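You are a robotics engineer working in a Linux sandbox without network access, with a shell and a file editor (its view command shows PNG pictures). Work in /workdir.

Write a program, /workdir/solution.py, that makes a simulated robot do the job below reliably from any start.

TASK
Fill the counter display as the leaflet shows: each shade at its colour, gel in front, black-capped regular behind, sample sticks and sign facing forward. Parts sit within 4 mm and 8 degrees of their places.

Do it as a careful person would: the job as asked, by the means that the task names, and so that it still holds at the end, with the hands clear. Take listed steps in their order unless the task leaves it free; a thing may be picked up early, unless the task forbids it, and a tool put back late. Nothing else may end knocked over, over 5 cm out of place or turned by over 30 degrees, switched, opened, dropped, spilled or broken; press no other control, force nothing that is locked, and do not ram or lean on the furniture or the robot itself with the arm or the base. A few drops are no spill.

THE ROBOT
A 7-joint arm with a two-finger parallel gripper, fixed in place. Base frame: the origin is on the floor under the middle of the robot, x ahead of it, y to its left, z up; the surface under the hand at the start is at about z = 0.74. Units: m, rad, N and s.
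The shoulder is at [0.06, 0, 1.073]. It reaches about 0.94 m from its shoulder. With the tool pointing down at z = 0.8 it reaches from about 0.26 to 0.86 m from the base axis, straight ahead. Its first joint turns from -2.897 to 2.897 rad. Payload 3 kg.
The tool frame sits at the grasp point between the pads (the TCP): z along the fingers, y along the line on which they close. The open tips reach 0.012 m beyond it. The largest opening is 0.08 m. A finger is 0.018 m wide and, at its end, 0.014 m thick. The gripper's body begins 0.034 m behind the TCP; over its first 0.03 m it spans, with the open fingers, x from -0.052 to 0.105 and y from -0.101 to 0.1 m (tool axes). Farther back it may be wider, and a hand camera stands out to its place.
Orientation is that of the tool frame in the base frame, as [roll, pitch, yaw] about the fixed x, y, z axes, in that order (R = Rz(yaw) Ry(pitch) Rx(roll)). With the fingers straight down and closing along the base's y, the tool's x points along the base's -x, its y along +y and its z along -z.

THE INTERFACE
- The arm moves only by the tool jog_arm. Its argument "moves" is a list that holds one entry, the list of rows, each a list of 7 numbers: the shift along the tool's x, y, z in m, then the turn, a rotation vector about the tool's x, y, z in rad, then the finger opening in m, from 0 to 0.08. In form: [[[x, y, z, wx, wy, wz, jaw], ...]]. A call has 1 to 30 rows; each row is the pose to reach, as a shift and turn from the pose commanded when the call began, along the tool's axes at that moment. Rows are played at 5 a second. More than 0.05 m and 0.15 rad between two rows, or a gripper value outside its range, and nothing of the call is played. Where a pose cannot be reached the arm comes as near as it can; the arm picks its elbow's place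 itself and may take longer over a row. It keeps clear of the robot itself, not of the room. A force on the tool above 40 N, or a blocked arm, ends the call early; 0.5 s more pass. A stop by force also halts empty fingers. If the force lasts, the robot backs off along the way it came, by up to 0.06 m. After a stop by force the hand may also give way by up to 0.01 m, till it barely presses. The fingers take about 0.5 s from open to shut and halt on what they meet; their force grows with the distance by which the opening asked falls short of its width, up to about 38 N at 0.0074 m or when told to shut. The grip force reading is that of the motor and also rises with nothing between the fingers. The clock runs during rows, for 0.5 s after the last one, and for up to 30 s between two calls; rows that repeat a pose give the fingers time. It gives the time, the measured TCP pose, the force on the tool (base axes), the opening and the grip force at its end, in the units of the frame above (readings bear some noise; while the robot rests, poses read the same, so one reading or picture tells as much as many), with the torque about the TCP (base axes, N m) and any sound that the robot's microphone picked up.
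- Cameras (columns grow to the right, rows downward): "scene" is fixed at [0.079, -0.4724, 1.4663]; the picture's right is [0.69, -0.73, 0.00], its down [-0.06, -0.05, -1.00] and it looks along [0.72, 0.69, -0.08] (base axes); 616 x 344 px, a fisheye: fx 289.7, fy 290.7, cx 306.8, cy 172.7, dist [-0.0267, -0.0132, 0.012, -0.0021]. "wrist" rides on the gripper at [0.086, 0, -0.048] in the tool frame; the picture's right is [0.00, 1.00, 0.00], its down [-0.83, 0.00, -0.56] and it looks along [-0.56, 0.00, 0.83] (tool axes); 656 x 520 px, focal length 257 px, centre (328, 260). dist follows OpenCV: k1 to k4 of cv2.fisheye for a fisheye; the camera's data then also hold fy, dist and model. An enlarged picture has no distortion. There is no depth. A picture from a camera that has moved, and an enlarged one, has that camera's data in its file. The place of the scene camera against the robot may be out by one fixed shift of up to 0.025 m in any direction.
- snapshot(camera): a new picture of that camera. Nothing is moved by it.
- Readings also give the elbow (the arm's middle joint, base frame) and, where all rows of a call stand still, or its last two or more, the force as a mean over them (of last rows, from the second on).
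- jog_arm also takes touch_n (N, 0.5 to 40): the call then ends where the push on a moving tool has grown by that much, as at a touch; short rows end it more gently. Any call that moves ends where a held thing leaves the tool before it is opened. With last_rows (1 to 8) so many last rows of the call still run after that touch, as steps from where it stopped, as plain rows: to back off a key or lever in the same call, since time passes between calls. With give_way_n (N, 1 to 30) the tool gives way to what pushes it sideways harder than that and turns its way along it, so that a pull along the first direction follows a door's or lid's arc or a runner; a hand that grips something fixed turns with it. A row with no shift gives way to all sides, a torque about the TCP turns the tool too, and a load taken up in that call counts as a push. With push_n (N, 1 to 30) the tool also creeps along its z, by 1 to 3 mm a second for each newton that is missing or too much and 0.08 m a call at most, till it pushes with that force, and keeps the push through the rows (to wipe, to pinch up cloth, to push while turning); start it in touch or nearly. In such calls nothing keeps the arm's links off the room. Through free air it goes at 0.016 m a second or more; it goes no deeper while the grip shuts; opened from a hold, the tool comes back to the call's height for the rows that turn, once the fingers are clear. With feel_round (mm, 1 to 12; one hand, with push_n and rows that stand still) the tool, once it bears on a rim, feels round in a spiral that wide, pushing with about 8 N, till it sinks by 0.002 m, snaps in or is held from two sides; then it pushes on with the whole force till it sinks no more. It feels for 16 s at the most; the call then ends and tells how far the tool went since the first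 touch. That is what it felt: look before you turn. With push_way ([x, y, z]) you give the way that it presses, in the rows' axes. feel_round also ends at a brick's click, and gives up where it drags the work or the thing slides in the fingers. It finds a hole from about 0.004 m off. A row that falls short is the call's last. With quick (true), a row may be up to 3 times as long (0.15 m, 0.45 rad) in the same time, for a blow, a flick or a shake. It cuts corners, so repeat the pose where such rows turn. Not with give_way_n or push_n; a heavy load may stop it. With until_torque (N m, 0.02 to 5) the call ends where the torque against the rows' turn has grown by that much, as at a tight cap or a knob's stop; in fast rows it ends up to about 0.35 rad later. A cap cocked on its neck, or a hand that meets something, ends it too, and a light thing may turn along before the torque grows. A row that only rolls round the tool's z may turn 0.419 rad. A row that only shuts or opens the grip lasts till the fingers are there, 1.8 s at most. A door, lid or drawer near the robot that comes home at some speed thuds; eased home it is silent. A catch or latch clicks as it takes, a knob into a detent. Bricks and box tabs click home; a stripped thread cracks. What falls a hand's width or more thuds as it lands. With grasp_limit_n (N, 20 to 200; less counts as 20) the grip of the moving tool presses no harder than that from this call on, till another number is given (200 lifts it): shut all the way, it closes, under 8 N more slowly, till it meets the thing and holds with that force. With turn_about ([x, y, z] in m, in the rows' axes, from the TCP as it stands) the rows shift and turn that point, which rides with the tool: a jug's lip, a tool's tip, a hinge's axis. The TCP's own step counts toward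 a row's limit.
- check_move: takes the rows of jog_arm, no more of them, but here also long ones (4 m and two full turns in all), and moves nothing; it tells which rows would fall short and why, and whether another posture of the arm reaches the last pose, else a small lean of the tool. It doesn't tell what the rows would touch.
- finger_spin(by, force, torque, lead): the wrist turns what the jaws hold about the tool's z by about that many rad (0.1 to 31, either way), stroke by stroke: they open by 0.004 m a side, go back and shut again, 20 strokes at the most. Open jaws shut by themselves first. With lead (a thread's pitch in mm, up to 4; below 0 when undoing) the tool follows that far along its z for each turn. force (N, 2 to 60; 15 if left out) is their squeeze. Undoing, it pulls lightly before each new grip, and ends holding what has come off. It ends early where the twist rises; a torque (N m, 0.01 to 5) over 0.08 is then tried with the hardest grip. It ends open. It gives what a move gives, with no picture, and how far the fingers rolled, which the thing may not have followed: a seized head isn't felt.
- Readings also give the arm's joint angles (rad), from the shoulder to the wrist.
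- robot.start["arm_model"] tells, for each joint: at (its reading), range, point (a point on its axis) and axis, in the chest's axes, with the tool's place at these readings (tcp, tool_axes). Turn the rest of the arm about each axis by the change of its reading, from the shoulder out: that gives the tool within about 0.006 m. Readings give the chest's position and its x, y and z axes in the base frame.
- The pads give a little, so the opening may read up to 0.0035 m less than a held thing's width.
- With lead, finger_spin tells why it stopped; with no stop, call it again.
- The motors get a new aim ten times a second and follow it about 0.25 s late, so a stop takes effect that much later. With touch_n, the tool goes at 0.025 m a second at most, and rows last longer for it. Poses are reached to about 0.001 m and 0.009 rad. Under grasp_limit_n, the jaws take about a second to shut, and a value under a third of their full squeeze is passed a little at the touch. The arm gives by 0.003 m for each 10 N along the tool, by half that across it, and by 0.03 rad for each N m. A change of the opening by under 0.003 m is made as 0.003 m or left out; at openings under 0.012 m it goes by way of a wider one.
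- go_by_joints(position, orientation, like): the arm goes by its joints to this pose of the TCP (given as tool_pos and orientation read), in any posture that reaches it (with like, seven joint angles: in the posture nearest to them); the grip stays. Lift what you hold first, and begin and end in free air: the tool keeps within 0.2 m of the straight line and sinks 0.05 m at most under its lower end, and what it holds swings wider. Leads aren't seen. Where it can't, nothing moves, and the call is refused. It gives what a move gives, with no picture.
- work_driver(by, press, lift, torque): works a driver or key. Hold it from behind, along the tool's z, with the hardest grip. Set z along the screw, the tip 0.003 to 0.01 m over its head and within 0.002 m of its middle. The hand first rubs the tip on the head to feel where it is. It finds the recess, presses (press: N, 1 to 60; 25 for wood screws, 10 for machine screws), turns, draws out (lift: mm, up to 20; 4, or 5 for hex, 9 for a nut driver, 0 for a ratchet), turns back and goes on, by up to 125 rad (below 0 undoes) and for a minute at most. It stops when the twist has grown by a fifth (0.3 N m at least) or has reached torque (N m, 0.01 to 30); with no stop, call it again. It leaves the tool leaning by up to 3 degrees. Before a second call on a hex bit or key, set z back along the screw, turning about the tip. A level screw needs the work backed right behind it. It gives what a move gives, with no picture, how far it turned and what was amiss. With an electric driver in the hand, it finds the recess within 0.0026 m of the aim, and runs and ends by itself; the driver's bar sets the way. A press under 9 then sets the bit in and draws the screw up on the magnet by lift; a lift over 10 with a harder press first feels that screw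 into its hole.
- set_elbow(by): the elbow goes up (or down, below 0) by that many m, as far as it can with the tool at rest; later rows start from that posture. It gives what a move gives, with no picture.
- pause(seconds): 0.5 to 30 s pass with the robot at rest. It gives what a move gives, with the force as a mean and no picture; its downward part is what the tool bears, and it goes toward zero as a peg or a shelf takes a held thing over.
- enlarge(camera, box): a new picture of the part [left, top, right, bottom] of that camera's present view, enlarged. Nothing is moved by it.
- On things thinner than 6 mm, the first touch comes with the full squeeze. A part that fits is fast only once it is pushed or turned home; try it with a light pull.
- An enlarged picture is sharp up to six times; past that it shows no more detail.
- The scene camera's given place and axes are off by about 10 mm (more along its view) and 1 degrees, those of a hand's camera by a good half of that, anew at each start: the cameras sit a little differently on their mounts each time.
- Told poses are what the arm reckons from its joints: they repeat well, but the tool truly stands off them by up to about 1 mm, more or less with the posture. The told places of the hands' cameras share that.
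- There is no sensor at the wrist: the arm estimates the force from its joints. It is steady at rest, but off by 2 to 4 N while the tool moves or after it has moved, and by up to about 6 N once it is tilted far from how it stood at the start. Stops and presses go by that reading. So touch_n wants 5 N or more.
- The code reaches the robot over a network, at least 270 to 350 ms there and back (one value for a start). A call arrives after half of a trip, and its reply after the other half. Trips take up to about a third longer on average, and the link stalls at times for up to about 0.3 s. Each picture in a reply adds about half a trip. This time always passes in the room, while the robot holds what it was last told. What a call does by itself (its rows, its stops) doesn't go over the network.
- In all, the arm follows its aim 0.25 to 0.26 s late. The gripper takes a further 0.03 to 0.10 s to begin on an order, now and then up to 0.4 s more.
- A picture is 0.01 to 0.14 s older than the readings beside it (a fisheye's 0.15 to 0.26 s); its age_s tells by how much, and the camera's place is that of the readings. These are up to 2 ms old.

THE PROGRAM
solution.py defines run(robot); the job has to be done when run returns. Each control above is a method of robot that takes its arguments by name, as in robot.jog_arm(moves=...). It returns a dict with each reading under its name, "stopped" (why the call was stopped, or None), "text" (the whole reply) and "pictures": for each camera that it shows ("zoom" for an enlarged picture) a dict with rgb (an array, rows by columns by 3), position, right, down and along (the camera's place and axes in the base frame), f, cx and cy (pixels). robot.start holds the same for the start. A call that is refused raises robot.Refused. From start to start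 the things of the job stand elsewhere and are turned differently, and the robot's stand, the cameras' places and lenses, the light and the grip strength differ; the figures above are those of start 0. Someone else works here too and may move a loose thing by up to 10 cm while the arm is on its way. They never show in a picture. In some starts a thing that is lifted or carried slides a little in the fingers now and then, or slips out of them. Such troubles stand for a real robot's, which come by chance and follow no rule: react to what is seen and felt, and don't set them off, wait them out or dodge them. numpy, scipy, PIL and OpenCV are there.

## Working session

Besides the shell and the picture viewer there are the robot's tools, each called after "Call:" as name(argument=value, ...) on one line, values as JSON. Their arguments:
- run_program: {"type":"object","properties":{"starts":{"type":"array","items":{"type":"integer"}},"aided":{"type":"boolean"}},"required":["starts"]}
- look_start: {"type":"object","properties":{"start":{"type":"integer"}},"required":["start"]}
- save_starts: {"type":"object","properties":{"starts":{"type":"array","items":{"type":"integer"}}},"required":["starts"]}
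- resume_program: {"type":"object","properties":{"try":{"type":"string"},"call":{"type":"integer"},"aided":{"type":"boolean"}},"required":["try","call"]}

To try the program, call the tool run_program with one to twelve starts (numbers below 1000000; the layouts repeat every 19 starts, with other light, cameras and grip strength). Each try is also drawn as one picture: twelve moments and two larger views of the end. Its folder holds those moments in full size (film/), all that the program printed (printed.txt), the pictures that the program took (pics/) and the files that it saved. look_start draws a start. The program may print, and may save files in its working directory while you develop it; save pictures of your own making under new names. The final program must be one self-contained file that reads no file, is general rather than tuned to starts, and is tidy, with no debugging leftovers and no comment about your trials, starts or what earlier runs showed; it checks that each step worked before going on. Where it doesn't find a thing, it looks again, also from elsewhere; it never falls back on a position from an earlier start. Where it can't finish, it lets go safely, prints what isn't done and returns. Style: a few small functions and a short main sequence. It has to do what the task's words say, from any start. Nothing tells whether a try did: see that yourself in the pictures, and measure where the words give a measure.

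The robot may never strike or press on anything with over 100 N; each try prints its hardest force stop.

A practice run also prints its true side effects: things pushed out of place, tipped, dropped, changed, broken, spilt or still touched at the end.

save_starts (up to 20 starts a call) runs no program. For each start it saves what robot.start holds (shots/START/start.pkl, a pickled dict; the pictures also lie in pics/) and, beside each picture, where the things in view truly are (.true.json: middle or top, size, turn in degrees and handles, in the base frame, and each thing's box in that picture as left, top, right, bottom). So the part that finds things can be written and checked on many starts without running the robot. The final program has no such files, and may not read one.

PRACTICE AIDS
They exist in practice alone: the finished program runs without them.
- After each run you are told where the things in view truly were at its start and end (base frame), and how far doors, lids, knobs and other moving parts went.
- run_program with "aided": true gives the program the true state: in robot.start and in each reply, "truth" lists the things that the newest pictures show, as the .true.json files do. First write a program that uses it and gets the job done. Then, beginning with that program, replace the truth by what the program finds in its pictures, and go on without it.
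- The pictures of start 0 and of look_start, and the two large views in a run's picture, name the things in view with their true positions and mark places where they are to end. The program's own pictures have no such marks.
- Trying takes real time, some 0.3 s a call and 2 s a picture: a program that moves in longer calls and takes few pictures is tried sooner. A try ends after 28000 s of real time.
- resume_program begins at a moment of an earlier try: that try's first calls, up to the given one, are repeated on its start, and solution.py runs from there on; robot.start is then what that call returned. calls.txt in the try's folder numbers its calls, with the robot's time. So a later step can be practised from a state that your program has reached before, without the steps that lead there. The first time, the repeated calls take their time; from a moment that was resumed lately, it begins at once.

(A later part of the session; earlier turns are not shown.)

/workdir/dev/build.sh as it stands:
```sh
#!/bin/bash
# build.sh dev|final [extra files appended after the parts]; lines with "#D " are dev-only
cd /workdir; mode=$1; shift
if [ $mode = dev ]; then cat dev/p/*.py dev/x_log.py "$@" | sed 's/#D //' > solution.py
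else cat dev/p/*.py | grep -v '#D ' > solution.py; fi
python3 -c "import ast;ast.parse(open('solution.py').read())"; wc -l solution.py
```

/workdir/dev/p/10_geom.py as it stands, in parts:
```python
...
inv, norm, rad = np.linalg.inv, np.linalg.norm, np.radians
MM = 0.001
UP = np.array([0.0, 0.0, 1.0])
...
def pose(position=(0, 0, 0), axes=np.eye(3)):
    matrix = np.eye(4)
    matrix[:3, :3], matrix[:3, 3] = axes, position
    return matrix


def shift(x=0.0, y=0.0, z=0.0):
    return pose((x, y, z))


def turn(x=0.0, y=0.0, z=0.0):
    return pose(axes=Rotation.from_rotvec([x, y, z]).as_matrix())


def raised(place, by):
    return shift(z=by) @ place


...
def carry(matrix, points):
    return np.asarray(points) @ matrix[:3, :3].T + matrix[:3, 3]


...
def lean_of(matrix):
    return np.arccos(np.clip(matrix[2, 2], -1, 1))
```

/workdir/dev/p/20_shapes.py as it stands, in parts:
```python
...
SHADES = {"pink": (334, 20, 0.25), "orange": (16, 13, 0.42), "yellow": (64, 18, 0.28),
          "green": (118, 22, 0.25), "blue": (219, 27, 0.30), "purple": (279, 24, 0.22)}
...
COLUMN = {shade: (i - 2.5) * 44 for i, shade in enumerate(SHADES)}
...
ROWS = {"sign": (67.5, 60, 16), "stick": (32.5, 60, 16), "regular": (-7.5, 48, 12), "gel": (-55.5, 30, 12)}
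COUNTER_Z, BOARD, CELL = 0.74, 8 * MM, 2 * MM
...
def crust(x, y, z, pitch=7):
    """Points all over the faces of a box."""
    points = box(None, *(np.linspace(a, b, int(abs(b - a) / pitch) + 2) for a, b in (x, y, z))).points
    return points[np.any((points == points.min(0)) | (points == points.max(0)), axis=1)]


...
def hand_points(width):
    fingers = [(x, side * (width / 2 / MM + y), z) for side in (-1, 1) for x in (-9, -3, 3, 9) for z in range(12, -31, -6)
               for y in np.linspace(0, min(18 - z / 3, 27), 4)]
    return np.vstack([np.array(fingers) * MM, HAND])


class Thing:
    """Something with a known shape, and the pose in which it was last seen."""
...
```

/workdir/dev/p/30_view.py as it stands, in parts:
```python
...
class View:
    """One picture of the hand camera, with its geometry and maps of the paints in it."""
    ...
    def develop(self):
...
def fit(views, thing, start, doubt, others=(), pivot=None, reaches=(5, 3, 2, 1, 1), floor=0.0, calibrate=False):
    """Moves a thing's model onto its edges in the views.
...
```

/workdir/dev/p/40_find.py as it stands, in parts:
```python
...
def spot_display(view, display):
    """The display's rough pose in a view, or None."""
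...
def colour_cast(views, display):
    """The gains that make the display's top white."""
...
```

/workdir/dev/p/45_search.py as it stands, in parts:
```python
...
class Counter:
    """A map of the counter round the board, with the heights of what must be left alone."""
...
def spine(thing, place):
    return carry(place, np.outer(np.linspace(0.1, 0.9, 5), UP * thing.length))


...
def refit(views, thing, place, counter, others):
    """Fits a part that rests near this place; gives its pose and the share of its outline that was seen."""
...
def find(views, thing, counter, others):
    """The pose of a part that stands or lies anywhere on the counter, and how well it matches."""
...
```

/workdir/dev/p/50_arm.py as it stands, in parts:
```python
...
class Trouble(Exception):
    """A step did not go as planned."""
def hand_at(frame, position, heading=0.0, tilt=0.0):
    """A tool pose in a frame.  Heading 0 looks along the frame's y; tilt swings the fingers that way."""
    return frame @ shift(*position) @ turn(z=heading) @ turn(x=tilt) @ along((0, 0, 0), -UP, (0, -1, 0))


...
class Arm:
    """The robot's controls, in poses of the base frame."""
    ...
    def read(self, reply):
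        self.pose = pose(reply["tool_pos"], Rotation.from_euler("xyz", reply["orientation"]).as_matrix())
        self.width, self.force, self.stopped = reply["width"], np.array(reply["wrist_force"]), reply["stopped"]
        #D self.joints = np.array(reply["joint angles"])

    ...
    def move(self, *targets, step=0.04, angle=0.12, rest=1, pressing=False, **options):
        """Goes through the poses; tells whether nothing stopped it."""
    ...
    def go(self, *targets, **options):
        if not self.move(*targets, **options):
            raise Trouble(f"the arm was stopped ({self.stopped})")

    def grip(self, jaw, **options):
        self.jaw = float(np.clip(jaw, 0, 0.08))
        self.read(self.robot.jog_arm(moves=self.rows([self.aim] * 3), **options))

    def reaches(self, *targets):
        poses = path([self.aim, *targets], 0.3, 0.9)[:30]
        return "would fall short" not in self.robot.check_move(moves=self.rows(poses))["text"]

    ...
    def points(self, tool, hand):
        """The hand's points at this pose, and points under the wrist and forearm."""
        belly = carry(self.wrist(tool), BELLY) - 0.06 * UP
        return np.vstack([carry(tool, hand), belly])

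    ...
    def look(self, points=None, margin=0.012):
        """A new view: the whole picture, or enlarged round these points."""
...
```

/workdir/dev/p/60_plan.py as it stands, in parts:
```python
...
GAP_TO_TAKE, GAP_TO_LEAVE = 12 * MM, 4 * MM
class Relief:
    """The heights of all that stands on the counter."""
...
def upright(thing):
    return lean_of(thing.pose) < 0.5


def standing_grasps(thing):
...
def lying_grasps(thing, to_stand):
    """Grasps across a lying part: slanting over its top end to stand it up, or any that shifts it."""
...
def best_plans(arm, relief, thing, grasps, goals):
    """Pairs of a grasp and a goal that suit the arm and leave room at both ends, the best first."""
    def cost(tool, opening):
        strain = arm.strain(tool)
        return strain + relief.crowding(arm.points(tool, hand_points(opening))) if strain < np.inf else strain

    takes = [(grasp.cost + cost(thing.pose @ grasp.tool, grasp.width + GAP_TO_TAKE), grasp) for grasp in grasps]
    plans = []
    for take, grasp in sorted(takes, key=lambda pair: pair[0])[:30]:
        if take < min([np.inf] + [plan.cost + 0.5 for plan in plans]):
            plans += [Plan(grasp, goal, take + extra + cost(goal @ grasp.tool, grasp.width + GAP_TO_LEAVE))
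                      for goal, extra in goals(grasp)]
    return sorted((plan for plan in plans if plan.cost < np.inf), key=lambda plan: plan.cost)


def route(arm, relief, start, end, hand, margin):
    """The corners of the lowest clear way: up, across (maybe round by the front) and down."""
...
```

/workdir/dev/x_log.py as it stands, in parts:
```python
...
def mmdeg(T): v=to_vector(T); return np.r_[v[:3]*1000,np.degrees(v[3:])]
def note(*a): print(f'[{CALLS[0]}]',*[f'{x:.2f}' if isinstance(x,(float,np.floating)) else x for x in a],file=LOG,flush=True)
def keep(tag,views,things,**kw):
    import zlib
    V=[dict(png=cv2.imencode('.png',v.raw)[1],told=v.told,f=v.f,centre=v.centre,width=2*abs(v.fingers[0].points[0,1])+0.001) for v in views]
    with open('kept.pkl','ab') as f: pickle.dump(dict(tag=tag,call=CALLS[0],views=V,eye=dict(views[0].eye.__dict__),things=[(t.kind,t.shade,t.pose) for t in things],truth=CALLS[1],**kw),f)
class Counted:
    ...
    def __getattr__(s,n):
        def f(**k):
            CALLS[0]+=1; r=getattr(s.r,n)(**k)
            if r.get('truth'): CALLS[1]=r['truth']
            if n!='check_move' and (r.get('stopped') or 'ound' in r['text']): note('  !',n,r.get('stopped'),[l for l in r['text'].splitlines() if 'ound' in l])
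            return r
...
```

View /workdir/dev/m.png

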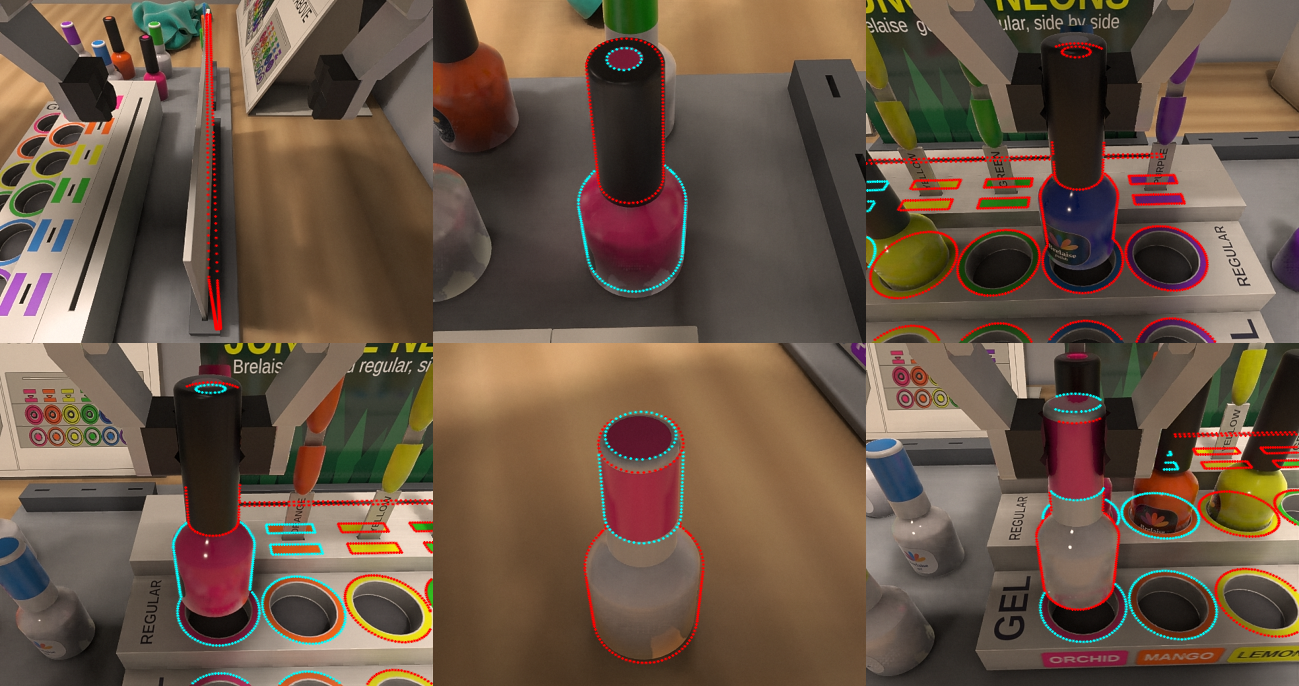

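```bash
cd /workdir; python3 - <<'E'
s=open('dev/p/60_plan.py').read()
s=s.replace("key=lambda pair: pair[0])[:30]:","key=lambda pair: pair[0]):")
open('dev/p/60_plan.py','w').write(s)
E
cat > dev/p/70_job.py <<'E'


# ---------------------------------------------------------------- the job

# Places of the hand over the board, with heading and tilt: to see the counter, and to calibrate the camera.
SURVEY = [((0, -0.08, 0.3), 0, 0.2), ((-0.22, -0.13, 0.27), 0, 0), ((-0.29, 0.02, 0.27), 0.2, 0),
          ((0.22, -0.13, 0.27), 0, 0), ((0.27, -0.02, 0.27), -0.4, 0.1)]
CALIBRATION = [((0, 0, 0.25), 1.4, 0), ((0, 0, 0.25), -1.4, 0), ((0, -0.06, 0.22), 0, 0.5)]
# Offsets along and across the row at which a foot is tried on its hole, in units of the hole's play.
TRIES = [(0, 0), (0, -1), (0, 1), (0, 0), (1, -2), (-1, 2), (0, 0), (-1, -1), (1, 1), (0, 0), (0, -3), (0, 3)] * 2
YAWS = np.arange(24) * np.pi / 12


class Job:
    """The arm, and what is known of the counter and the parts."""

    def __init__(self, robot):
        self.arm, self.display, self.counter = Arm(robot), Thing("display"), None
        self.parts = [Thing("sign")] + [Thing(kind, shade) for kind in ("stick", "regular", "gel") for shade in SHADES]
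        self.held, self.grip = None, None  # the part in the fingers, and its pose in the tool's frame

    def others(self, *leave_out):
        return [thing for thing in [self.display] + self.parts if thing.pose is not None and thing not in leave_out]

    def rim(self, part):
        """The part's pose with its foot at the mouth of its hole."""
        y, z, _ = ROWS[part.kind]
        return self.display.pose @ shift(COLUMN.get(part.shade, 0) * MM, y * MM, z * MM)

    def seat(self, part):
        return raised(self.rim(part), -ROWS[part.kind][2] * MM)

    # Looking

    def views_from(self, stops):
        views = []
        for stop in stops:
            self.travel(hand_at(self.counter.frame if self.counter else self.display.pose, *stop))
            if self.arm.jaw < 0.08:
                self.arm.grip(0.08)
            views.append(self.arm.look())
        return views

    def find_display(self):
        arm = self.arm
        view, azimuth = View(arm.eye, arm.robot.start["pictures"]["wrist"], arm.width), np.arctan2(*arm.pose[1::-1, 3])
        for swing in (0, -0.5, 0.5, -1, 1, -1.5, 1.5, None):
            self.display.pose = spot_display(view, self.display)
            if self.display.pose is not None or swing is None:
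                return self.display.pose is not None
            arm.go(hand_at(turn(z=azimuth + swing - np.pi / 2), (0, 0.44, COUNTER_Z + 0.34)))
            view = arm.look()

    def calibrate(self, views):
        """Learns the camera's true place on the hand, and its colour cast, from the display."""
        display = self.display
        self.arm.eye.gain = colour_cast(views, display)
        for view in views:
            view.develop()
        display.pose, share = fit(views, display, display.pose, (10, 10, 6, 0.1, 0.1, 2), reaches=(10, 8, 6, 4, 3, 2, 1, 1),
                                  calibrate=True)
        #D note('display', mmdeg(display.pose), share, 'eye', mmdeg(self.arm.eye.error)); keep('cal', views, [display])
        return share > 0.6

    def find_parts(self, views):
        """Maps the counter and finds every part that is not yet in the display."""
        self.counter = Counter(self.counter.frame if self.counter else self.display.pose, views)
        for part in self.parts:
            if not part.seated:
                place, match = find(views, part, self.counter, self.others(part))
                part.pose = place if match > 0.5 else None
                #D if match < 0.65 or lean_of(place) > 0.2: note('  found', part.name, match, None if place is None else mmdeg(inv(self.counter.frame) @ place))
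        #D keep('survey', views, self.others())

    def look_again(self, part):
        """Fits a resting part in a close view; tells how far it is from where it was thought to be."""
        view = self.arm.look(carry(part.pose, part.points), 0.02)
        place, share = refit([view], part, part.pose, self.counter, self.others(part))
        moved = np.abs(spine(part, place) - spine(part, part.pose)).max()
        #D note('  look', share, mmdeg(inv(part.pose) @ place)); part.pose = place; keep('look', [view], [part])
        part.pose = place if share > 0.45 else None
        if part.pose is None:
            raise Trouble(f"the {part.name} is not where it was")
        return moved

    def measure_held(self):
        """Fits the display and the held part in one view."""
        part, display = self.held, self.display
        near = carry(self.arm.pose @ self.grip, part.points)
        view = self.arm.look(np.vstack([near, carry(self.rim(part), [(-0.06, -0.03, 0), (0.06, -0.03, 0)])]))
        part.pose, share = fit([view], part, view.tool @ self.grip, (3, 0.5, 3, 0.4, 4, 0.4), pivot=view.tool)
        place, seen = fit([view], display, display.pose, (1.5, 1.5, 0.7, 0.2, 0.2, 0.4), self.others(display), reaches=(3, 2, 1, 1))
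        #D note('  held', share, mmdeg(inv(view.tool) @ part.pose @ inv(self.grip)), 'display', seen, mmdeg(inv(display.pose) @ place)[:3])
        display.pose, self.grip = place, inv(view.tool) @ part.pose
        #D keep('held', [view], [part, display])

    # Moving

    def travel(self, target):
        corners = [target]
        if self.counter:
            hand = hand_points(round(max(self.arm.width, self.arm.jaw), 3))
            if self.held:
                hand = np.vstack([hand, carry(self.grip, crust(*zip(self.held.points.min(0) / MM, self.held.points.max(0) / MM)))])
            relief = Relief(self.counter, self.others(self.held))
            corners = route(self.arm, relief, self.arm.aim, target, hand, 0.012 if self.held else 0.016)
        self.arm.go(*corners, step=0.03 if self.held else 0.04, rest=2)

    def bring(self, place, **options):
        """Moves the held part to a pose; gives how high above it the foot ends."""
        self.arm.move(place @ inv(self.grip), **options)
        return (self.arm.pose @ self.grip - place)[2, 3]

    def take(self, part, grasp):
        arm = self.arm
        self.travel(raised(part.pose @ grasp.tool, 0.05))
        if self.look_again(part) > 6 * MM:
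            raise Trouble(f"the {part.name} has shifted")
        tool, arm.jaw = part.pose @ grasp.tool, grasp.width + GAP_TO_TAKE
        arm.go(raised(tool, 0.045), rest=3)
        arm.go(tool, step=0.005, touch_n=9)
        arm.grip(0)
        #D note('  grip', arm.width * 1000, arm.force, arm.joints)
        if abs(arm.width - grasp.width + MM) > min(4 * MM, 0.5 * grasp.width):
            raise Trouble(f"the fingers missed the {part.name}")
        self.held, self.grip = part, inv(grasp.tool)

    def release(self):
        part = self.held
        part.pose, self.held = self.arm.pose @ self.grip, None
        self.arm.grip(max(self.arm.width + GAP_TO_LEAVE + MM, 0.014))

    def set_down(self, goal):
        self.travel(raised(goal, 0.012) @ inv(self.grip))
        short = self.bring(raised(goal, -0.01), step=1.5 * MM, touch_n=6)
        #D note('  set down', short * 1000 - 10)
        self.release()

    def enter(self, mouth):
        """Tries the held part's foot on a hole and lowers it to the bottom; tells whether it got there."""
        part, lead = self.held, np.eye(4)
        if part.kind == "sign":  # the corner under the camera goes in first, and guides the rest
            corner = -0.12 * np.sign(self.grip[0, 0])
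            lead = shift(corner * 0.985) @ turn(y=np.sign(corner) * rad(3)) @ shift(-corner)
        self.bring(raised(mouth @ lead, 4 * MM), step=0.01, rest=2)
        short = self.bring(raised(mouth @ lead, -3 * MM), step=MM, rest=2, pressing=True)
        #D note('  try', mmdeg(inv(self.rim(part)) @ mouth)[:2], 'end', mmdeg(inv(mouth @ lead) @ self.arm.pose @ self.grip), self.arm.force)
        if short > 1.5 * MM:
            return False
        if part.kind == "sign":
            self.bring(raised(mouth, -4 * MM), step=MM, angle=0.004, touch_n=12)
            #D note('  level', mmdeg(inv(mouth) @ self.arm.pose @ self.grip), self.arm.force)
        short = self.bring(raised(mouth, -(ROWS[part.kind][2] + 5) * MM), step=MM, touch_n=7)
        #D note('  bottom', mmdeg(inv(mouth) @ self.arm.pose @ self.grip), self.arm.force)
        return short < 8 * MM

    def insert(self, goal):
        part = self.held
        spin = pose(axes=(inv(self.seat(part)) @ goal)[:3, :3])
        hover, play = 0.04 if part.kind == "stick" else 0.014, (1.0 if part.bottle else 0.35) * MM
        self.travel(raised(self.rim(part) @ spin, hover) @ inv(self.grip))
        for k, (x, y) in enumerate(TRIES):
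            if not (x or y):
                if k:
                    self.bring(raised(self.rim(part) @ spin, hover), rest=3)
                self.measure_held()
            if self.enter(self.rim(part) @ shift(x * play, y * play) @ spin):
                self.release()
                part.seated = True
                return
            self.bring(raised(self.rim(part) @ spin, 7 * MM), step=0.004)
        raise Trouble(f"the {part.name} does not go in")

    # Deciding

    def spots(self, part, count, avoid=None):
        """The roomiest places on the counter in front of the board, each with a cost."""
        counter = self.counter
        places = [counter.frame @ shift(x, y) for x in np.arange(-0.3, 0.31, 0.04) for y in (-0.16, -0.2, -0.24)]
        taken = counter.grid[Relief(counter, self.others(part)).heights + counter.cloth > 0.012][::7]
        if avoid is not None:
            taken = np.vstack([taken, avoid])
        rooms = [norm(taken[:, :2] - place[:2, 3], axis=1).min() for place in places]
        return [(places[k], 20 * max(0.12 - rooms[k], 0)) for k in np.argsort(rooms)[::-1][:count] if rooms[k] > 0.055]

    def moves(self, part, aside=False, avoid=None):
        """The moves that would bring a part on, the most direct first: grasps, goals and how to finish."""
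        spots, ahead = self.spots(part, 4, avoid), self.display.pose[:3, 1]

        def seats(grasp):
            goals = [self.seat(part) @ turn(z=yaw) for yaw in (YAWS if part.bottle else [0])]
            return [(goal, part.bottle * (1 + (goal @ grasp.tool)[:3, 0] @ ahead)) for goal in goals]

        def standing(_):
            return [(spot @ turn(z=yaw), cost) for spot, cost in spots for yaw in YAWS[::2]]

        def lying(_):
            """With the top end to the arm's left, from where it is easily stood up."""
            axis, middle = part.pose[:3, 2], carry(part.pose, (0, 0, part.length / 2))
            centred = shift(-middle[0], -middle[1], -carry(part.pose, part.points)[:, 2].min()) @ part.pose
            return [(shift(*spot[:3, 3]) @ turn(z=np.arctan2(*spot[1::-1, 3]) + rad(100) - np.arctan2(*axis[1::-1])) @ centred, cost)
                    for spot, cost in spots]

        if upright(part):
            return [(standing_grasps(part), standing, self.set_down) if aside else (standing_grasps(part), seats, self.insert)]
        return [(lying_grasps(part, True), *((standing, self.set_down) if part.bottle else (seats, self.insert))),
                (lying_grasps(part, False), lying, self.set_down)]

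    def choose(self, part, grasps, goals, ignored=()):
        """The best plan that the arm can follow, or None."""
        plans = best_plans(self.arm, Relief(self.counter, self.others(part, *ignored)), part, grasps, goals)
        for plan in plans[:16]:
            take, leave = part.pose @ plan.grasp.tool, plan.goal @ plan.grasp.tool
            #D note(part.name, len(plans), plan.cost, 'take', brief(inv(self.counter.frame) @ take), 'leave', brief(inv(self.counter.frame) @ leave))
            if self.arm.reaches(raised(take, 0.05), take, raised(take, 0.05), raised(leave, 0.06), leave):
                return plan
        return None

    def advance(self, part, aside=False, avoid=None):
        """Makes one move with a part, if there is room for one."""
        for grasps, goals, finish in self.moves(part, aside, avoid):
            plan = self.choose(part, grasps, goals)
            if plan:
                self.take(part, plan.grasp)
                finish(plan.goal)
                return True
        return False

    def make_room(self, part):
        """Sets aside a loose bottle that is in the way of the part's next move."""
        loose = [other for other in self.others(part) if other.bottle and not other.seated]
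        for grasps, goals, _ in self.moves(part):
            plan = self.choose(part, grasps, goals, loose)
            if plan:
                swept = self.arm.points(part.pose @ plan.grasp.tool, hand_points(plan.grasp.width + GAP_TO_TAKE))
                low = swept[swept[:, 2] < COUNTER_Z + 0.1]
                loose.sort(key=lambda other: norm(swept[:, None] - spine(other, other.pose), axis=2).min())
                #D note('make room', [other.name for other in loose[:3]])
                return any(self.advance(other, True, low) for other in loose[:3])
        return False

    def recover(self):
        """Sets down what is still held and clears the hand."""
        if self.held and self.arm.width < 1.5 * MM:
            self.held.pose, self.held = None, None
        if self.held:
            spot, _ = self.spots(self.held, 1)[0]
            place = self.arm.aim @ self.grip
            self.set_down(shift(*(spot - place)[:2, 3], COUNTER_Z - carry(place, self.held.points)[:, 2].min()) @ place)
        elif self.arm.jaw == 0:
            self.arm.grip(self.arm.width + GAP_TO_TAKE)
        self.arm.move(raised(self.arm.aim, max(COUNTER_Z + 0.22 - self.arm.aim[2, 3], 0)))

    def fill(self, part):
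        """Gets one part into its place, by as many moves as that takes."""
        for _ in range(10):
            try:
                if part.pose is None:
                    self.find_parts(self.views_from(SURVEY))
                if part.pose is None or not (self.advance(part) or self.make_room(part)):
                    #D note('GIVE UP', part.name)
                    return
                if part.seated:
                    return
            except Trouble as trouble:
                print(trouble)
                #D note('TROUBLE', trouble)
                self.recover()


def run(robot):
    job = Job(robot)
    if job.find_display():
        views = job.views_from(CALIBRATION + SURVEY)
        job.calibrate(views)
        job.find_parts(views)
        for part in job.parts:
            job.fill(part)
        job.travel(hand_at(job.display.pose, (0, -0.15, 0.25), 0, 0.3))
        #D keep('end', [job.arm.look()], job.others())
    print("not done:", [part.name for part in job.parts if not part.seated])
E
cat >> dev/x_log.py <<'E'
def brief(T):
    z=T[:3,2]; return '(%.0f %.0f %.0f h%.0f t%.0f>%.0f)'%(*T[:3,3]*1000,np.degrees(np.arctan2(-T[1,1],-T[0,1])),np.degrees(np.arccos(-z[2])),np.degrees(np.arctan2(-z[0],z[1])))
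E
sed -i "s/note('  !',n,r.get('stopped'),/note('  !',n,(r.get('stopped') or '')[:150],/; s/if n!='check_move' and (r.get('stopped') or/if n!='check_move' and ((r.get('stopped') and 'as much as was asked' not in r['stopped']) or/" dev/x_log.py; dev/build.sh dev
```

```text
1030 solution.py
```

Call:
run_program(starts=[15,9,14], aided=true)

```text
start 15: the program ran to its end; ended at 769 s after 319 calls; force stops 0; side effects: none; picture: runs/010_start15/film.png
truly, at the start (base frame, m): stepped counter display middle [0.625, -0.14, 0.774], turned -90.0 degrees; pink gel tester middle [0.413, -0.331, 0.779], turned 111.0 degrees; pink regular tester middle [0.69, 0.065, 0.79], turned -90.0 degrees; pink sample stick middle [0.767, -0.368, 0.798], turned -90.0 degrees; orange gel tester middle [0.638, -0.485, 0.779], turned -174.0 degrees; orange regular tester middle [0.625, 0.128, 0.79], turned -56.0 degrees; orange sample stick middle [0.767, 0.088, 0.798], turned -90.0 degrees; yellow gel tester middle [0.56, 0.065, 0.787], turned -124.0 degrees; yellow regular tester middle [0.441, -0.437, 0.782], turned 147.0 degrees; yellow sample stick middle [0.767, -0.411, 0.798], turned -90.0 degrees; green gel tester middle [0.69, 0.128, 0.787], turned -124.0 degrees; green regular tester middle [0.69, -0.408, 0.79], turned -107.0 degrees; green sample stick middle [0.767, 0.045, 0.798], turned -90.0 degrees; blue gel tester middle [0.625, 0.065, 0.787], turned -107.0 degrees; blue regular tester middle [0.69, -0.345, 0.79], turned -73.0 degrees; blue sample stick middle [0.767, 0.131, 0.798], turned -90.0 degrees
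truly, at the end (base frame, m): stepped counter display middle [0.625, -0.14, 0.774], turned -90.0 degrees; pink gel tester middle [0.57, -0.03, 0.797], turned 21.0 degrees; pink regular tester middle [0.618, -0.029, 0.818], turned -30.0 degrees; pink sample stick middle [0.658, -0.03, 0.834], turned -90.0 degrees; orange gel tester middle [0.57, -0.074, 0.797], turned -99.0 degrees; orange regular tester middle [0.618, -0.074, 0.818], turned -131.0 degrees; orange sample stick middle [0.658, -0.074, 0.834], turned -90.0 degrees; yellow gel tester middle [0.57, -0.118, 0.797], turned -49.0 degrees; yellow regular tester middle [0.618, -0.118, 0.818], turned 147.0 degrees; yellow sample stick middle [0.658, -0.118, 0.834], turned -90.0 degrees; green gel tester middle [0.57, -0.162, 0.797], turned -124.0 degrees; green regular tester middle [0.618, -0.161, 0.818], turned -122.0 degrees; green sample stick middle [0.658, -0.162, 0.834], turned -90.0 degrees; blue gel tester middle [0.57, -0.205, 0.797], turned -17.0 degrees; blue regular tester middle [0.618, -0.206, 0.818], turned -88.0 degrees; blue sample stick middle [0.658, -0.205, 0.834], turned -90.0 degrees
the arm was stopped (stopped in row 4: the held thing left the tool; the commanded pose is now the measured one)
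not done: []

start 9: the program crashed; ended at 479 s after 292 calls; force stops 0; side effects: none; picture: runs/010_start9/film.png
truly, at the start (base frame, m): stepped counter display middle [0.625, -0.09, 0.774], turned -90.0 degrees; pink gel tester middle [0.412, -0.296, 0.779], turned -126.0 degrees; pink regular tester middle [0.69, 0.115, 0.79], turned -90.0 degrees; pink sample stick middle [0.767, -0.318, 0.798], turned -90.0 degrees; orange gel tester middle [0.625, -0.358, 0.787], turned -124.0 degrees; orange regular tester middle [0.626, 0.197, 0.79], turned 15.0 degrees; orange sample stick middle [0.767, 0.138, 0.798], turned -90.0 degrees; yellow gel tester middle [0.56, 0.115, 0.787], turned -124.0 degrees; yellow regular tester middle [0.508, -0.439, 0.782], turned -64.0 degrees; yellow sample stick middle [0.767, -0.361, 0.798], turned -90.0 degrees; green gel tester middle [0.741, 0.279, 0.756], turned 178.0 degrees; green regular tester middle [0.693, -0.423, 0.782], turned -167.0 degrees; green sample stick middle [0.767, 0.095, 0.798], turned -90.0 degrees; blue gel tester middle [0.625, 0.115, 0.787], turned -107.0 degrees; blue regular tester middle [0.69, -0.295, 0.79], turned -73.0 degrees; blue sample stick middle [0.767, 0.181, 0.798], turned -90.0 degrees
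truly, at the end (base frame, m): stepped counter display middle [0.625, -0.09, 0.774], turned -90.0 degrees; pink gel tester middle [0.412, -0.296, 0.779], turned -126.0 degrees; pink regular tester middle [0.618, 0.02, 0.818], turned -31.0 degrees; pink sample stick middle [0.658, 0.021, 0.834], turned -90.0 degrees; orange gel tester middle [0.625, -0.358, 0.787], turned -124.0 degrees; orange regular tester middle [0.617, -0.023, 0.818], turned -175.0 degrees; orange sample stick middle [0.658, -0.024, 0.834], turned -90.0 degrees; yellow gel tester middle [0.56, 0.115, 0.787], turned -124.0 degrees; yellow regular tester middle [0.508, -0.439, 0.782], turned -64.0 degrees; yellow sample stick middle [0.658, -0.068, 0.834], turned -90.0 degrees; green gel tester middle [0.741, 0.279, 0.756], turned 178.0 degrees; green regular tester middle [0.693, -0.423, 0.782], turned -167.0 degrees; green sample stick middle [0.658, -0.112, 0.834], turned -90.0 degrees; blue gel tester middle [0.625, 0.115, 0.787], turned -107.0 degrees; blue regular tester middle [0.69, -0.295, 0.79], turned -73.0 degrees; blue sample stick middle [0.658, -0.156, 0.834], turned -90.0 degrees
the arm was stopped (stopped in row 4: the held thing left the tool; the commanded pose is now the measured one)
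Traceback (most recent call last):
  File "solution.py", line 1028, in run
    t=time.process_time(); _run(Counted(robot)); note('end cpu',time.process_time()-t)
                           ~~~~^^^^^^^^^^^^^^^^
  File "solution.py", line 1002, in run
    job.fill(part)
    ~~~~~~~~^^^^^^
  File "solution.py", line 984, in fill
    if part.pose is None or not (self.advance(part) or self.make_room(part)):
                                 ~~~~~~~~~~~~^^^^^^
  File "solution.py", line 948, in advance
    self.take(part, plan.grasp)
    ~~~~~~~~~^^^^^^^^^^^^^^^^^^
  File "solution.py", line 840, in take
    self.travel(raised(part.pose @ grasp.tool, 0.05))
    ~~~~~~~~~~~^^^^^^^^^^^^^^^^^^^^^^^^^^^^^^^^^^^^^^
  File "solution.py", line 831, in travel
    self.arm.go(*corners, step=0.03 if self.held else 0.04, rest=2)
    ~~~~~~~~~~~^^^^^^^^^^^^^^^^^^^^^^^^^^^^^^^^^^^^^^^^^^^^^^^^^^^^
  File "solution.py", line 582, in go
    if not self.move(*targets, **options):
           ~~~~~~~~~^^^^^^^^^^^^^^^^^^^^^
  File "solution.py", line 572, in move
    self.read(self.robot.jog_arm(moves=self.rows(part), **options))
              ~~~~~~~~~~~~~~~~~~^^^^^^^^^^^^^^^^^^^^^^^^^^^^^^^^^^
  File "solution.py", line 1021, in f
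    CALLS[0]+=1; r=getattr(s.r,n)(**k)
                   ~~~~~~~~~~~~~~^^^^^
Refused: row 1 steps farther than a row can; nothing moved

start 14: the program ran to its end; ended at 1300 s after 580 calls; force stops 0; side effects: none; picture: runs/010_start14/film.png
truly, at the start (base frame, m): stepped counter display middle [0.24, 0.625, 0.774], turned 0.0 degrees; pink gel tester middle [0.433, 0.532, 0.787], turned -81.0 degrees; pink regular tester middle [0.035, 0.69, 0.79], turned 0.0 degrees; pink sample stick middle [0.468, 0.767, 0.798], turned 0.0 degrees; orange gel tester middle [0.608, 0.561, 0.779], turned 131.0 degrees; orange regular tester middle [-0.028, 0.625, 0.79], turned 34.0 degrees; orange sample stick middle [0.012, 0.767, 0.798], turned 0.0 degrees; yellow gel tester middle [0.029, 0.529, 0.787], turned -159.0 degrees; yellow regular tester middle [0.557, 0.481, 0.782], turned 30.0 degrees; yellow sample stick middle [0.511, 0.767, 0.798], turned 0.0 degrees; green gel tester middle [-0.043, 0.692, 0.787], turned -148.0 degrees; green regular tester middle [0.603, 0.688, 0.756], turned -89.0 degrees; green sample stick middle [0.055, 0.767, 0.798], turned 0.0 degrees; blue gel tester middle [0.079, 0.452, 0.755], turned 5.0 degrees; blue regular tester middle [0.445, 0.69, 0.79], turned 17.0 degrees; blue sample stick middle [-0.031, 0.767, 0.798], turned 0.0 degrees
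truly, at the end (base frame, m): stepped counter display middle [0.24, 0.625, 0.774], turned 0.0 degrees; pink gel tester middle [0.129, 0.569, 0.797], turned 161.0 degrees; pink regular tester middle [0.129, 0.618, 0.818], turned -31.0 degrees; pink sample stick middle [0.129, 0.655, 0.834], turned 0.0 degrees; orange gel tester middle [0.173, 0.57, 0.797], turned -153.0 degrees; orange regular tester middle [0.173, 0.617, 0.818], turned 19.0 degrees; orange sample stick middle [0.173, 0.657, 0.834], turned 0.0 degrees; yellow gel tester middle [0.217, 0.57, 0.797], turned -99.0 degrees; yellow regular tester middle [0.217, 0.617, 0.818], turned 14.0 degrees; yellow sample stick middle [0.511, 0.766, 0.798], turned 0.0 degrees; green gel tester middle [0.261, 0.57, 0.797], turned -148.0 degrees; green regular tester middle [0.603, 0.688, 0.756], turned -89.0 degrees; green sample stick middle [0.261, 0.658, 0.834], turned 0.0 degrees; blue gel tester middle [0.305, 0.57, 0.797], turned 78.0 degrees; blue regular tester middle [0.305, 0.618, 0.818], turned 47.0 degrees; blue sample stick middle [0.305, 0.654, 0.834], turned 0.0 degrees
the sign does not go in
the sign is not where it was
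the arm was stopped (stopped in row 11: the force on the tool changed by as much as was asked; the commanded pose now lies on the row's line, as far along as the tool got)
the blue gel has shifted
not done: ['sign', 'yellow stick', 'green regular']
```

```bash
cd /workdir; for s in 15 9; do echo == $s; head -22 runs/010_start$s/log.txt | cut -c1-170; grep -B8 -A14 'left the tool' runs/010_start$s/log.txt | cut -c1-170 | head -34; done
```

```text
== 15
[16] display [ 625.96 -138.13  739.75   -0.02   -0.05  -89.89] 0.86 eye [-1.63  0.14  0.06  0.13 -0.35  0.53]
[16]   found pink gel 0.63 [ 191.46 -211.27   -0.07   -0.     -0.      0.  ]
[16]   found yellow gel 0.63 [-205.28  -64.28    8.24   -0.02   -0.02    0.  ]
[16] sign 5 0.00 take (60 153 134 h90 t0>24) leave (60 67 170 h90 t0>107)
[19]   look 0.93 [-0.14 -1.19  0.18 -0.08  0.18  0.03]
[22]   grip 3.00 [ 0.4 -2.  -0.6] [-0.19  0.84 -0.11  1.32  0.11  0.99 -1.9 ]
[24]   held 0.82 [ 0.62  0.58 -2.16 -0.1   1.39 -0.13] display 0.93 [ 0.13 -0.28 -0.01]
[26]   try [0. 0.] end [-0.66  0.5  -2.43  0.1   0.46 -0.18] [ 1.5 -1.2  0.5]
[27]   level [ 1.73  0.18 -3.55 -0.12 -0.07 -0.07] [ 0.3 -4.7  2.5]
[28]   bottom [ 1.92 -0.38 -6.51 -0.12  0.44 -0.01] [ 1.2 -2.8 -0.5]
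[31]   try [ 0.   -0.35] end [-0.45  0.74 -2.81  0.21  0.17 -0.13] [ 1.2 -1.4 -0.5]
[32]   level [-0.1  -0.23 -3.79 -0.12 -0.02 -0.01] [ 2.8 -2.  -1.4]
[33]   bottom [-0.26 -0.66 -9.87 -0.12  0.38  0.1 ] [ 3.2 -1.4  1.2]
[36]   try [0.   0.35] end [ 0.45  0.48 -3.64  0.1  -0.34 -0.01] [ 2.6 -1.2 -0.8]
[37]   level [ 0.37 -0.8  -5.   -0.25 -0.42 -0.01] [ 2.1  0.3 -1.2]
[38]   bottom [ -0.13  -0.16 -10.03   0.11   0.33   0.1 ] [ 0.7 -1.3 -1.3]
[41]   held 0.77 [-0.14  0.02 -0.57 -0.01 -2.72 -0.01] display 0.93 [-0.22  0.14  0.12]
[43]   try [0. 0.] end [ 0.66 -0.83 -3.32 -0.17 -0.36  0.14] [ 1.2 -4.2 -2.5]
[44]   level [ 1.31 -0.44 -4.33 -0.05 -0.21 -0.04] [-0.3 -3.5 -1.4]
[45]   bottom [  0.13  -0.11 -13.73  -0.17  -0.21  -0.04] [-0.4 -1.4 -0.7]
[46] pink stick 3 1.84 take (228 142 97 h0 t21>0) leave (-110 32 133 h0 t20>0)
[49]   look 0.90 [ 0.61  0.55  0.03  2.03 -0.28  0.01]
[243]   look 0.92 [-0.12 -0.65 -0.01 -0.06  0.01 -0.  ]
[246]   grip 17.80 [ 2.9 -2.3 -1.4] [ 2.6  -0.46 -2.48  2.33 -1.09  0.59  2.08]
[249]   held 0.94 [-0.11  0.54  0.49  0.01  0.12 -0.01] display 0.98 [ 0.56 -0.45  0.05]
[251]   try [0. 0.] end [-0.01 -0.38 -2.35 -0.12  0.17 -0.12] [ 2.6 -1.3 -1.4]
[252]   bottom [  0.32  -0.5  -11.55  -0.12   0.17  -0.12] [ 2.6 -1.7  0.1]
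[253] green gel 312 2.91 take (-269 66 75 h-0 t8>-0) leave (22 -56 85 h-0 t8>0)
[256]   look 0.86 [ 0.18 -1.51 -0.04  0.01  0.04  0.  ]
[259]   grip 17.50 [ 2.4 -1.8  0. ] [ 2.56 -0.88 -2.29  1.87 -1.04  0.73  0.84]
[260]   ! jog_arm stopped in row 4: the held thing left the tool; the commanded pose is now the measured one []
[260] TROUBLE the arm was stopped (stopped in row 4: the held thing left the tool; the commanded pose is now the measured one)
[273] green gel 306 2.91 take (-270 65 75 h0 t8>0) leave (22 -56 85 h-0 t8>0)
[276]   look 0.85 [-0.03 -0.43 -0.05  0.02  0.04  0.  ]
[279]   grip 17.50 [ 1.2 -1.9 -0.8] [ 2.54 -0.9  -2.27  1.87 -1.06  0.75  0.85]
[282]   held 0.90 [ 0.6   0.66 -0.06 -0.13  0.15  0.02] display 0.96 [-0.39  0.18  0.24]
[284]   try [ 0. -0.] end [-0.13  0.39 -2.27 -0.13 -0.11  0.08] [ 1.9 -3.1 -1.7]
[285]   bottom [ -0.12   0.29 -11.47  -0.13  -0.11   0.08] [ 1.7 -2.1 -0.3]
[286] blue gel 104 1.72 take (-205 0 75 h-75 t24>-75) leave (65 -56 85 h30 t24>30)
[287] blue gel 104 2.05 take (-205 0 75 h-75 t16>-75) leave (65 -56 85 h30 t16>30)
[288] blue gel 104 2.09 take (-205 0 75 h-75 t16>-75) leave (65 -56 85 h15 t16>15)
[289] blue gel 104 2.12 take (-205 0 75 h-90 t24>-90) leave (65 -56 85 h30 t24>30)
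[290] blue gel 104 2.21 take (-205 0 75 h-75 t32>-75) leave (65 -56 85 h30 t32>30)
[291] blue gel 104 2.22 take (-205 0 75 h-75 t16>-75) leave (65 -56 85 h-0 t16>0)
[292] blue gel 104 2.37 take (-205 0 75 h-60 t16>-60) leave (65 -56 85 h30 t16>30)
[295]   look 0.91 [-0.56  0.04  0.01 -0.05  0.01 -0.  ]
== 9
[16] display [625.72 -89.65 741.07  -0.17  -0.11 -90.04] 0.84 eye [ 6.45 -3.72 -4.45  0.05  0.69  0.6 ]
[16]   found yellow gel 0.65 [-205.21  -64.66    8.69   -0.     -0.03    0.  ]
[16]   found green gel 0.70 [-330.97  114.64   18.19   68.95  -72.13  -70.54]
[16]   found purple gel 0.78 [-331.31  -64.91   18.07   71.11  -69.09  -67.68]
[16] sign 4 0.00 take (60 153 134 h90 t0>46) leave (60 68 170 h90 t0>-110)
[19]   look 0.88 [ 1.82 -0.74  0.27 -0.11 -0.49  0.01]
[22]   grip 3.00 [0.7 0.2 2.3] [-0.12  0.8  -0.12  1.39  0.1   0.96 -1.83]
[24]   held 0.71 [-1.94  0.26  1.94 -0.04 -0.13  0.18] display 0.91 [-0.35 -0.1  -0.35]
[26]   try [-0.  0.] end [ 0.27 -0.82 -3.03 -0.14  0.09  0.07] [ 0.   1.9 -1. ]
[27]   level [-0.1  -0.83 -2.1  -0.22 -0.05  0.18] [-0.2  2.8  2.1]
[28]   bottom [ -0.23   0.22 -16.44   0.08   0.01  -0.11] [-1.1  1.2  0.1]
[29] pink stick 3 2.12 take (228 143 96 h0 t26>0) leave (-110 32 133 h0 t25>0)
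[32]   look 0.89 [-0.24 -0.16  0.01  1.22  0.04 -0.  ]
[35]   grip 12.20 [ 0.9  1.1 -0.2] [-0.3   0.86 -0.14  1.52  0.74  0.41 -1.  ]
[38]   held 0.94 [ 1.55  0.34 -1.42 -0.09 -2.07  0.03] display 0.96 [ 0.16 -0.05  0.32]
[40]   try [0. 0.] end [ 0.38 -0.01 -3.08  0.1  -0.2   0.  ] [0.8 0.9 1.2]
[41]   bottom [ -0.3   -0.59 -15.57  -0.01   0.18  -0.02] [1.5 1.4 0.8]
[42] orange stick 3 2.23 take (-228 142 98 h-0 t21>1) leave (-66 32 133 h0 t20>1)
[45]   look 0.88 [ 0.01  0.26  0.04  1.24 -0.02 -0.  ]
[48]   grip 12.20 [-0.1  0.9  0.4] [ 0.48  0.74 -0.28  1.8   0.27  0.26  0.06]
[50]   held 0.96 [ 2.29  0.34 -1.69 -0.05 -2.22  0.01] display 0.97 [ 0.05 -0.08  0.08]
[52]   try [0. 0.] end [ 0.32  0.32 -2.91 -0.21  0.07  0.06] [ 0.2  1.5 -1.1]
[107]   look 0.90 [ 0.5  -0.08  0.1  -0.01  0.12 -0.  ]
[110]   grip 17.80 [ 0.   2.3 -1.3] [ 0.75  0.72 -0.58  1.87  0.39  0.64  1.04]
[113]   held 0.78 [ 0.15  0.16 -1.15 -0.    0.31 -0.  ] display 0.98 [-0.44 -0.02 -0.34]
[115]   try [0. 0.] end [ 0.83 -0.5  -2.85 -0.21 -0.32  0.02] [ 1.   1.1 -0.4]
[116]   bottom [  0.58  -0.54 -11.25  -0.27  -0.22   0.02] [0.1 0.7 0.3]
[117] orange regular 469 2.82 take (-288 1 83 h165 t32>165) leave (-66 -8 110 h-45 t32>-45)
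[121]   look 0.85 [ 0.55 -0.48  0.17  0.06  0.09 -0.  ]
[124]   grip 17.50 [ 0.   1.9 -0.8] [ 2.56 -1.31 -1.93  1.5  -0.79  1.53 -2.15]
[125]   ! jog_arm stopped in row 4: the held thing left the tool; the commanded pose is now the measured one []
[125] TROUBLE the arm was stopped (stopped in row 4: the held thing left the tool; the commanded pose is now the measured one)
[139]   found yellow gel 0.63 [-205.13  -64.52    8.67   -0.02    0.      0.  ]
[139]   found green gel 0.67 [-330.15  113.77   19.29   68.86  -72.04  -70.52]
[139]   found purple gel 0.82 [-331.11  -64.61   17.94   70.67  -67.93  -67.82]
[139] orange regular 469 2.82 take (-287 3 83 h165 t32>165) leave (-66 -8 110 h-45 t32>-45)
[140] orange regular 469 2.82 take (-287 3 83 h180 t32>180) leave (-66 -8 110 h-45 t32>-45)
[141] orange regular 469 2.82 take (-287 3 83 h150 t32>150) leave (-66 -8 110 h-45 t32>-45)
[145]   look 0.84 [ 0.39 -1.    0.2   0.11  0.08  0.  ]
[148]   grip 17.70 [ 0.4  0.6 -1.2] [ 0.54  0.77 -0.38  1.61  0.64  1.33 -2.75]
[151]   held 0.78 [-0.54 -0.06 -0.14 -0.06 -0.71  0.04] display 0.88 [-0.01 -0.44  0.25]
[153]   try [-0.  0.] end [-0.28 -0.04 -2.93 -0.07 -0.01 -0.3 ] [ 1.5  0.9 -0.1]
[154]   bottom [ -0.3   -0.37 -11.43  -0.07  -0.01  -0.3 ] [ 0.5  0.1 -0.3]
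[155] yellow regular 356 2.91 take (350 -116 73 h0 t8>-0) leave (-22 -8 110 h0 t8>2)
[156] yellow regular 356 2.91 take (350 -116 73 h15 t8>15) leave (-22 -8 110 h0 t8>2)
[157] yellow regular 356 2.91 take (350 -116 73 h30 t8>30) leave (-22 -8 110 h0 t8>2)
```

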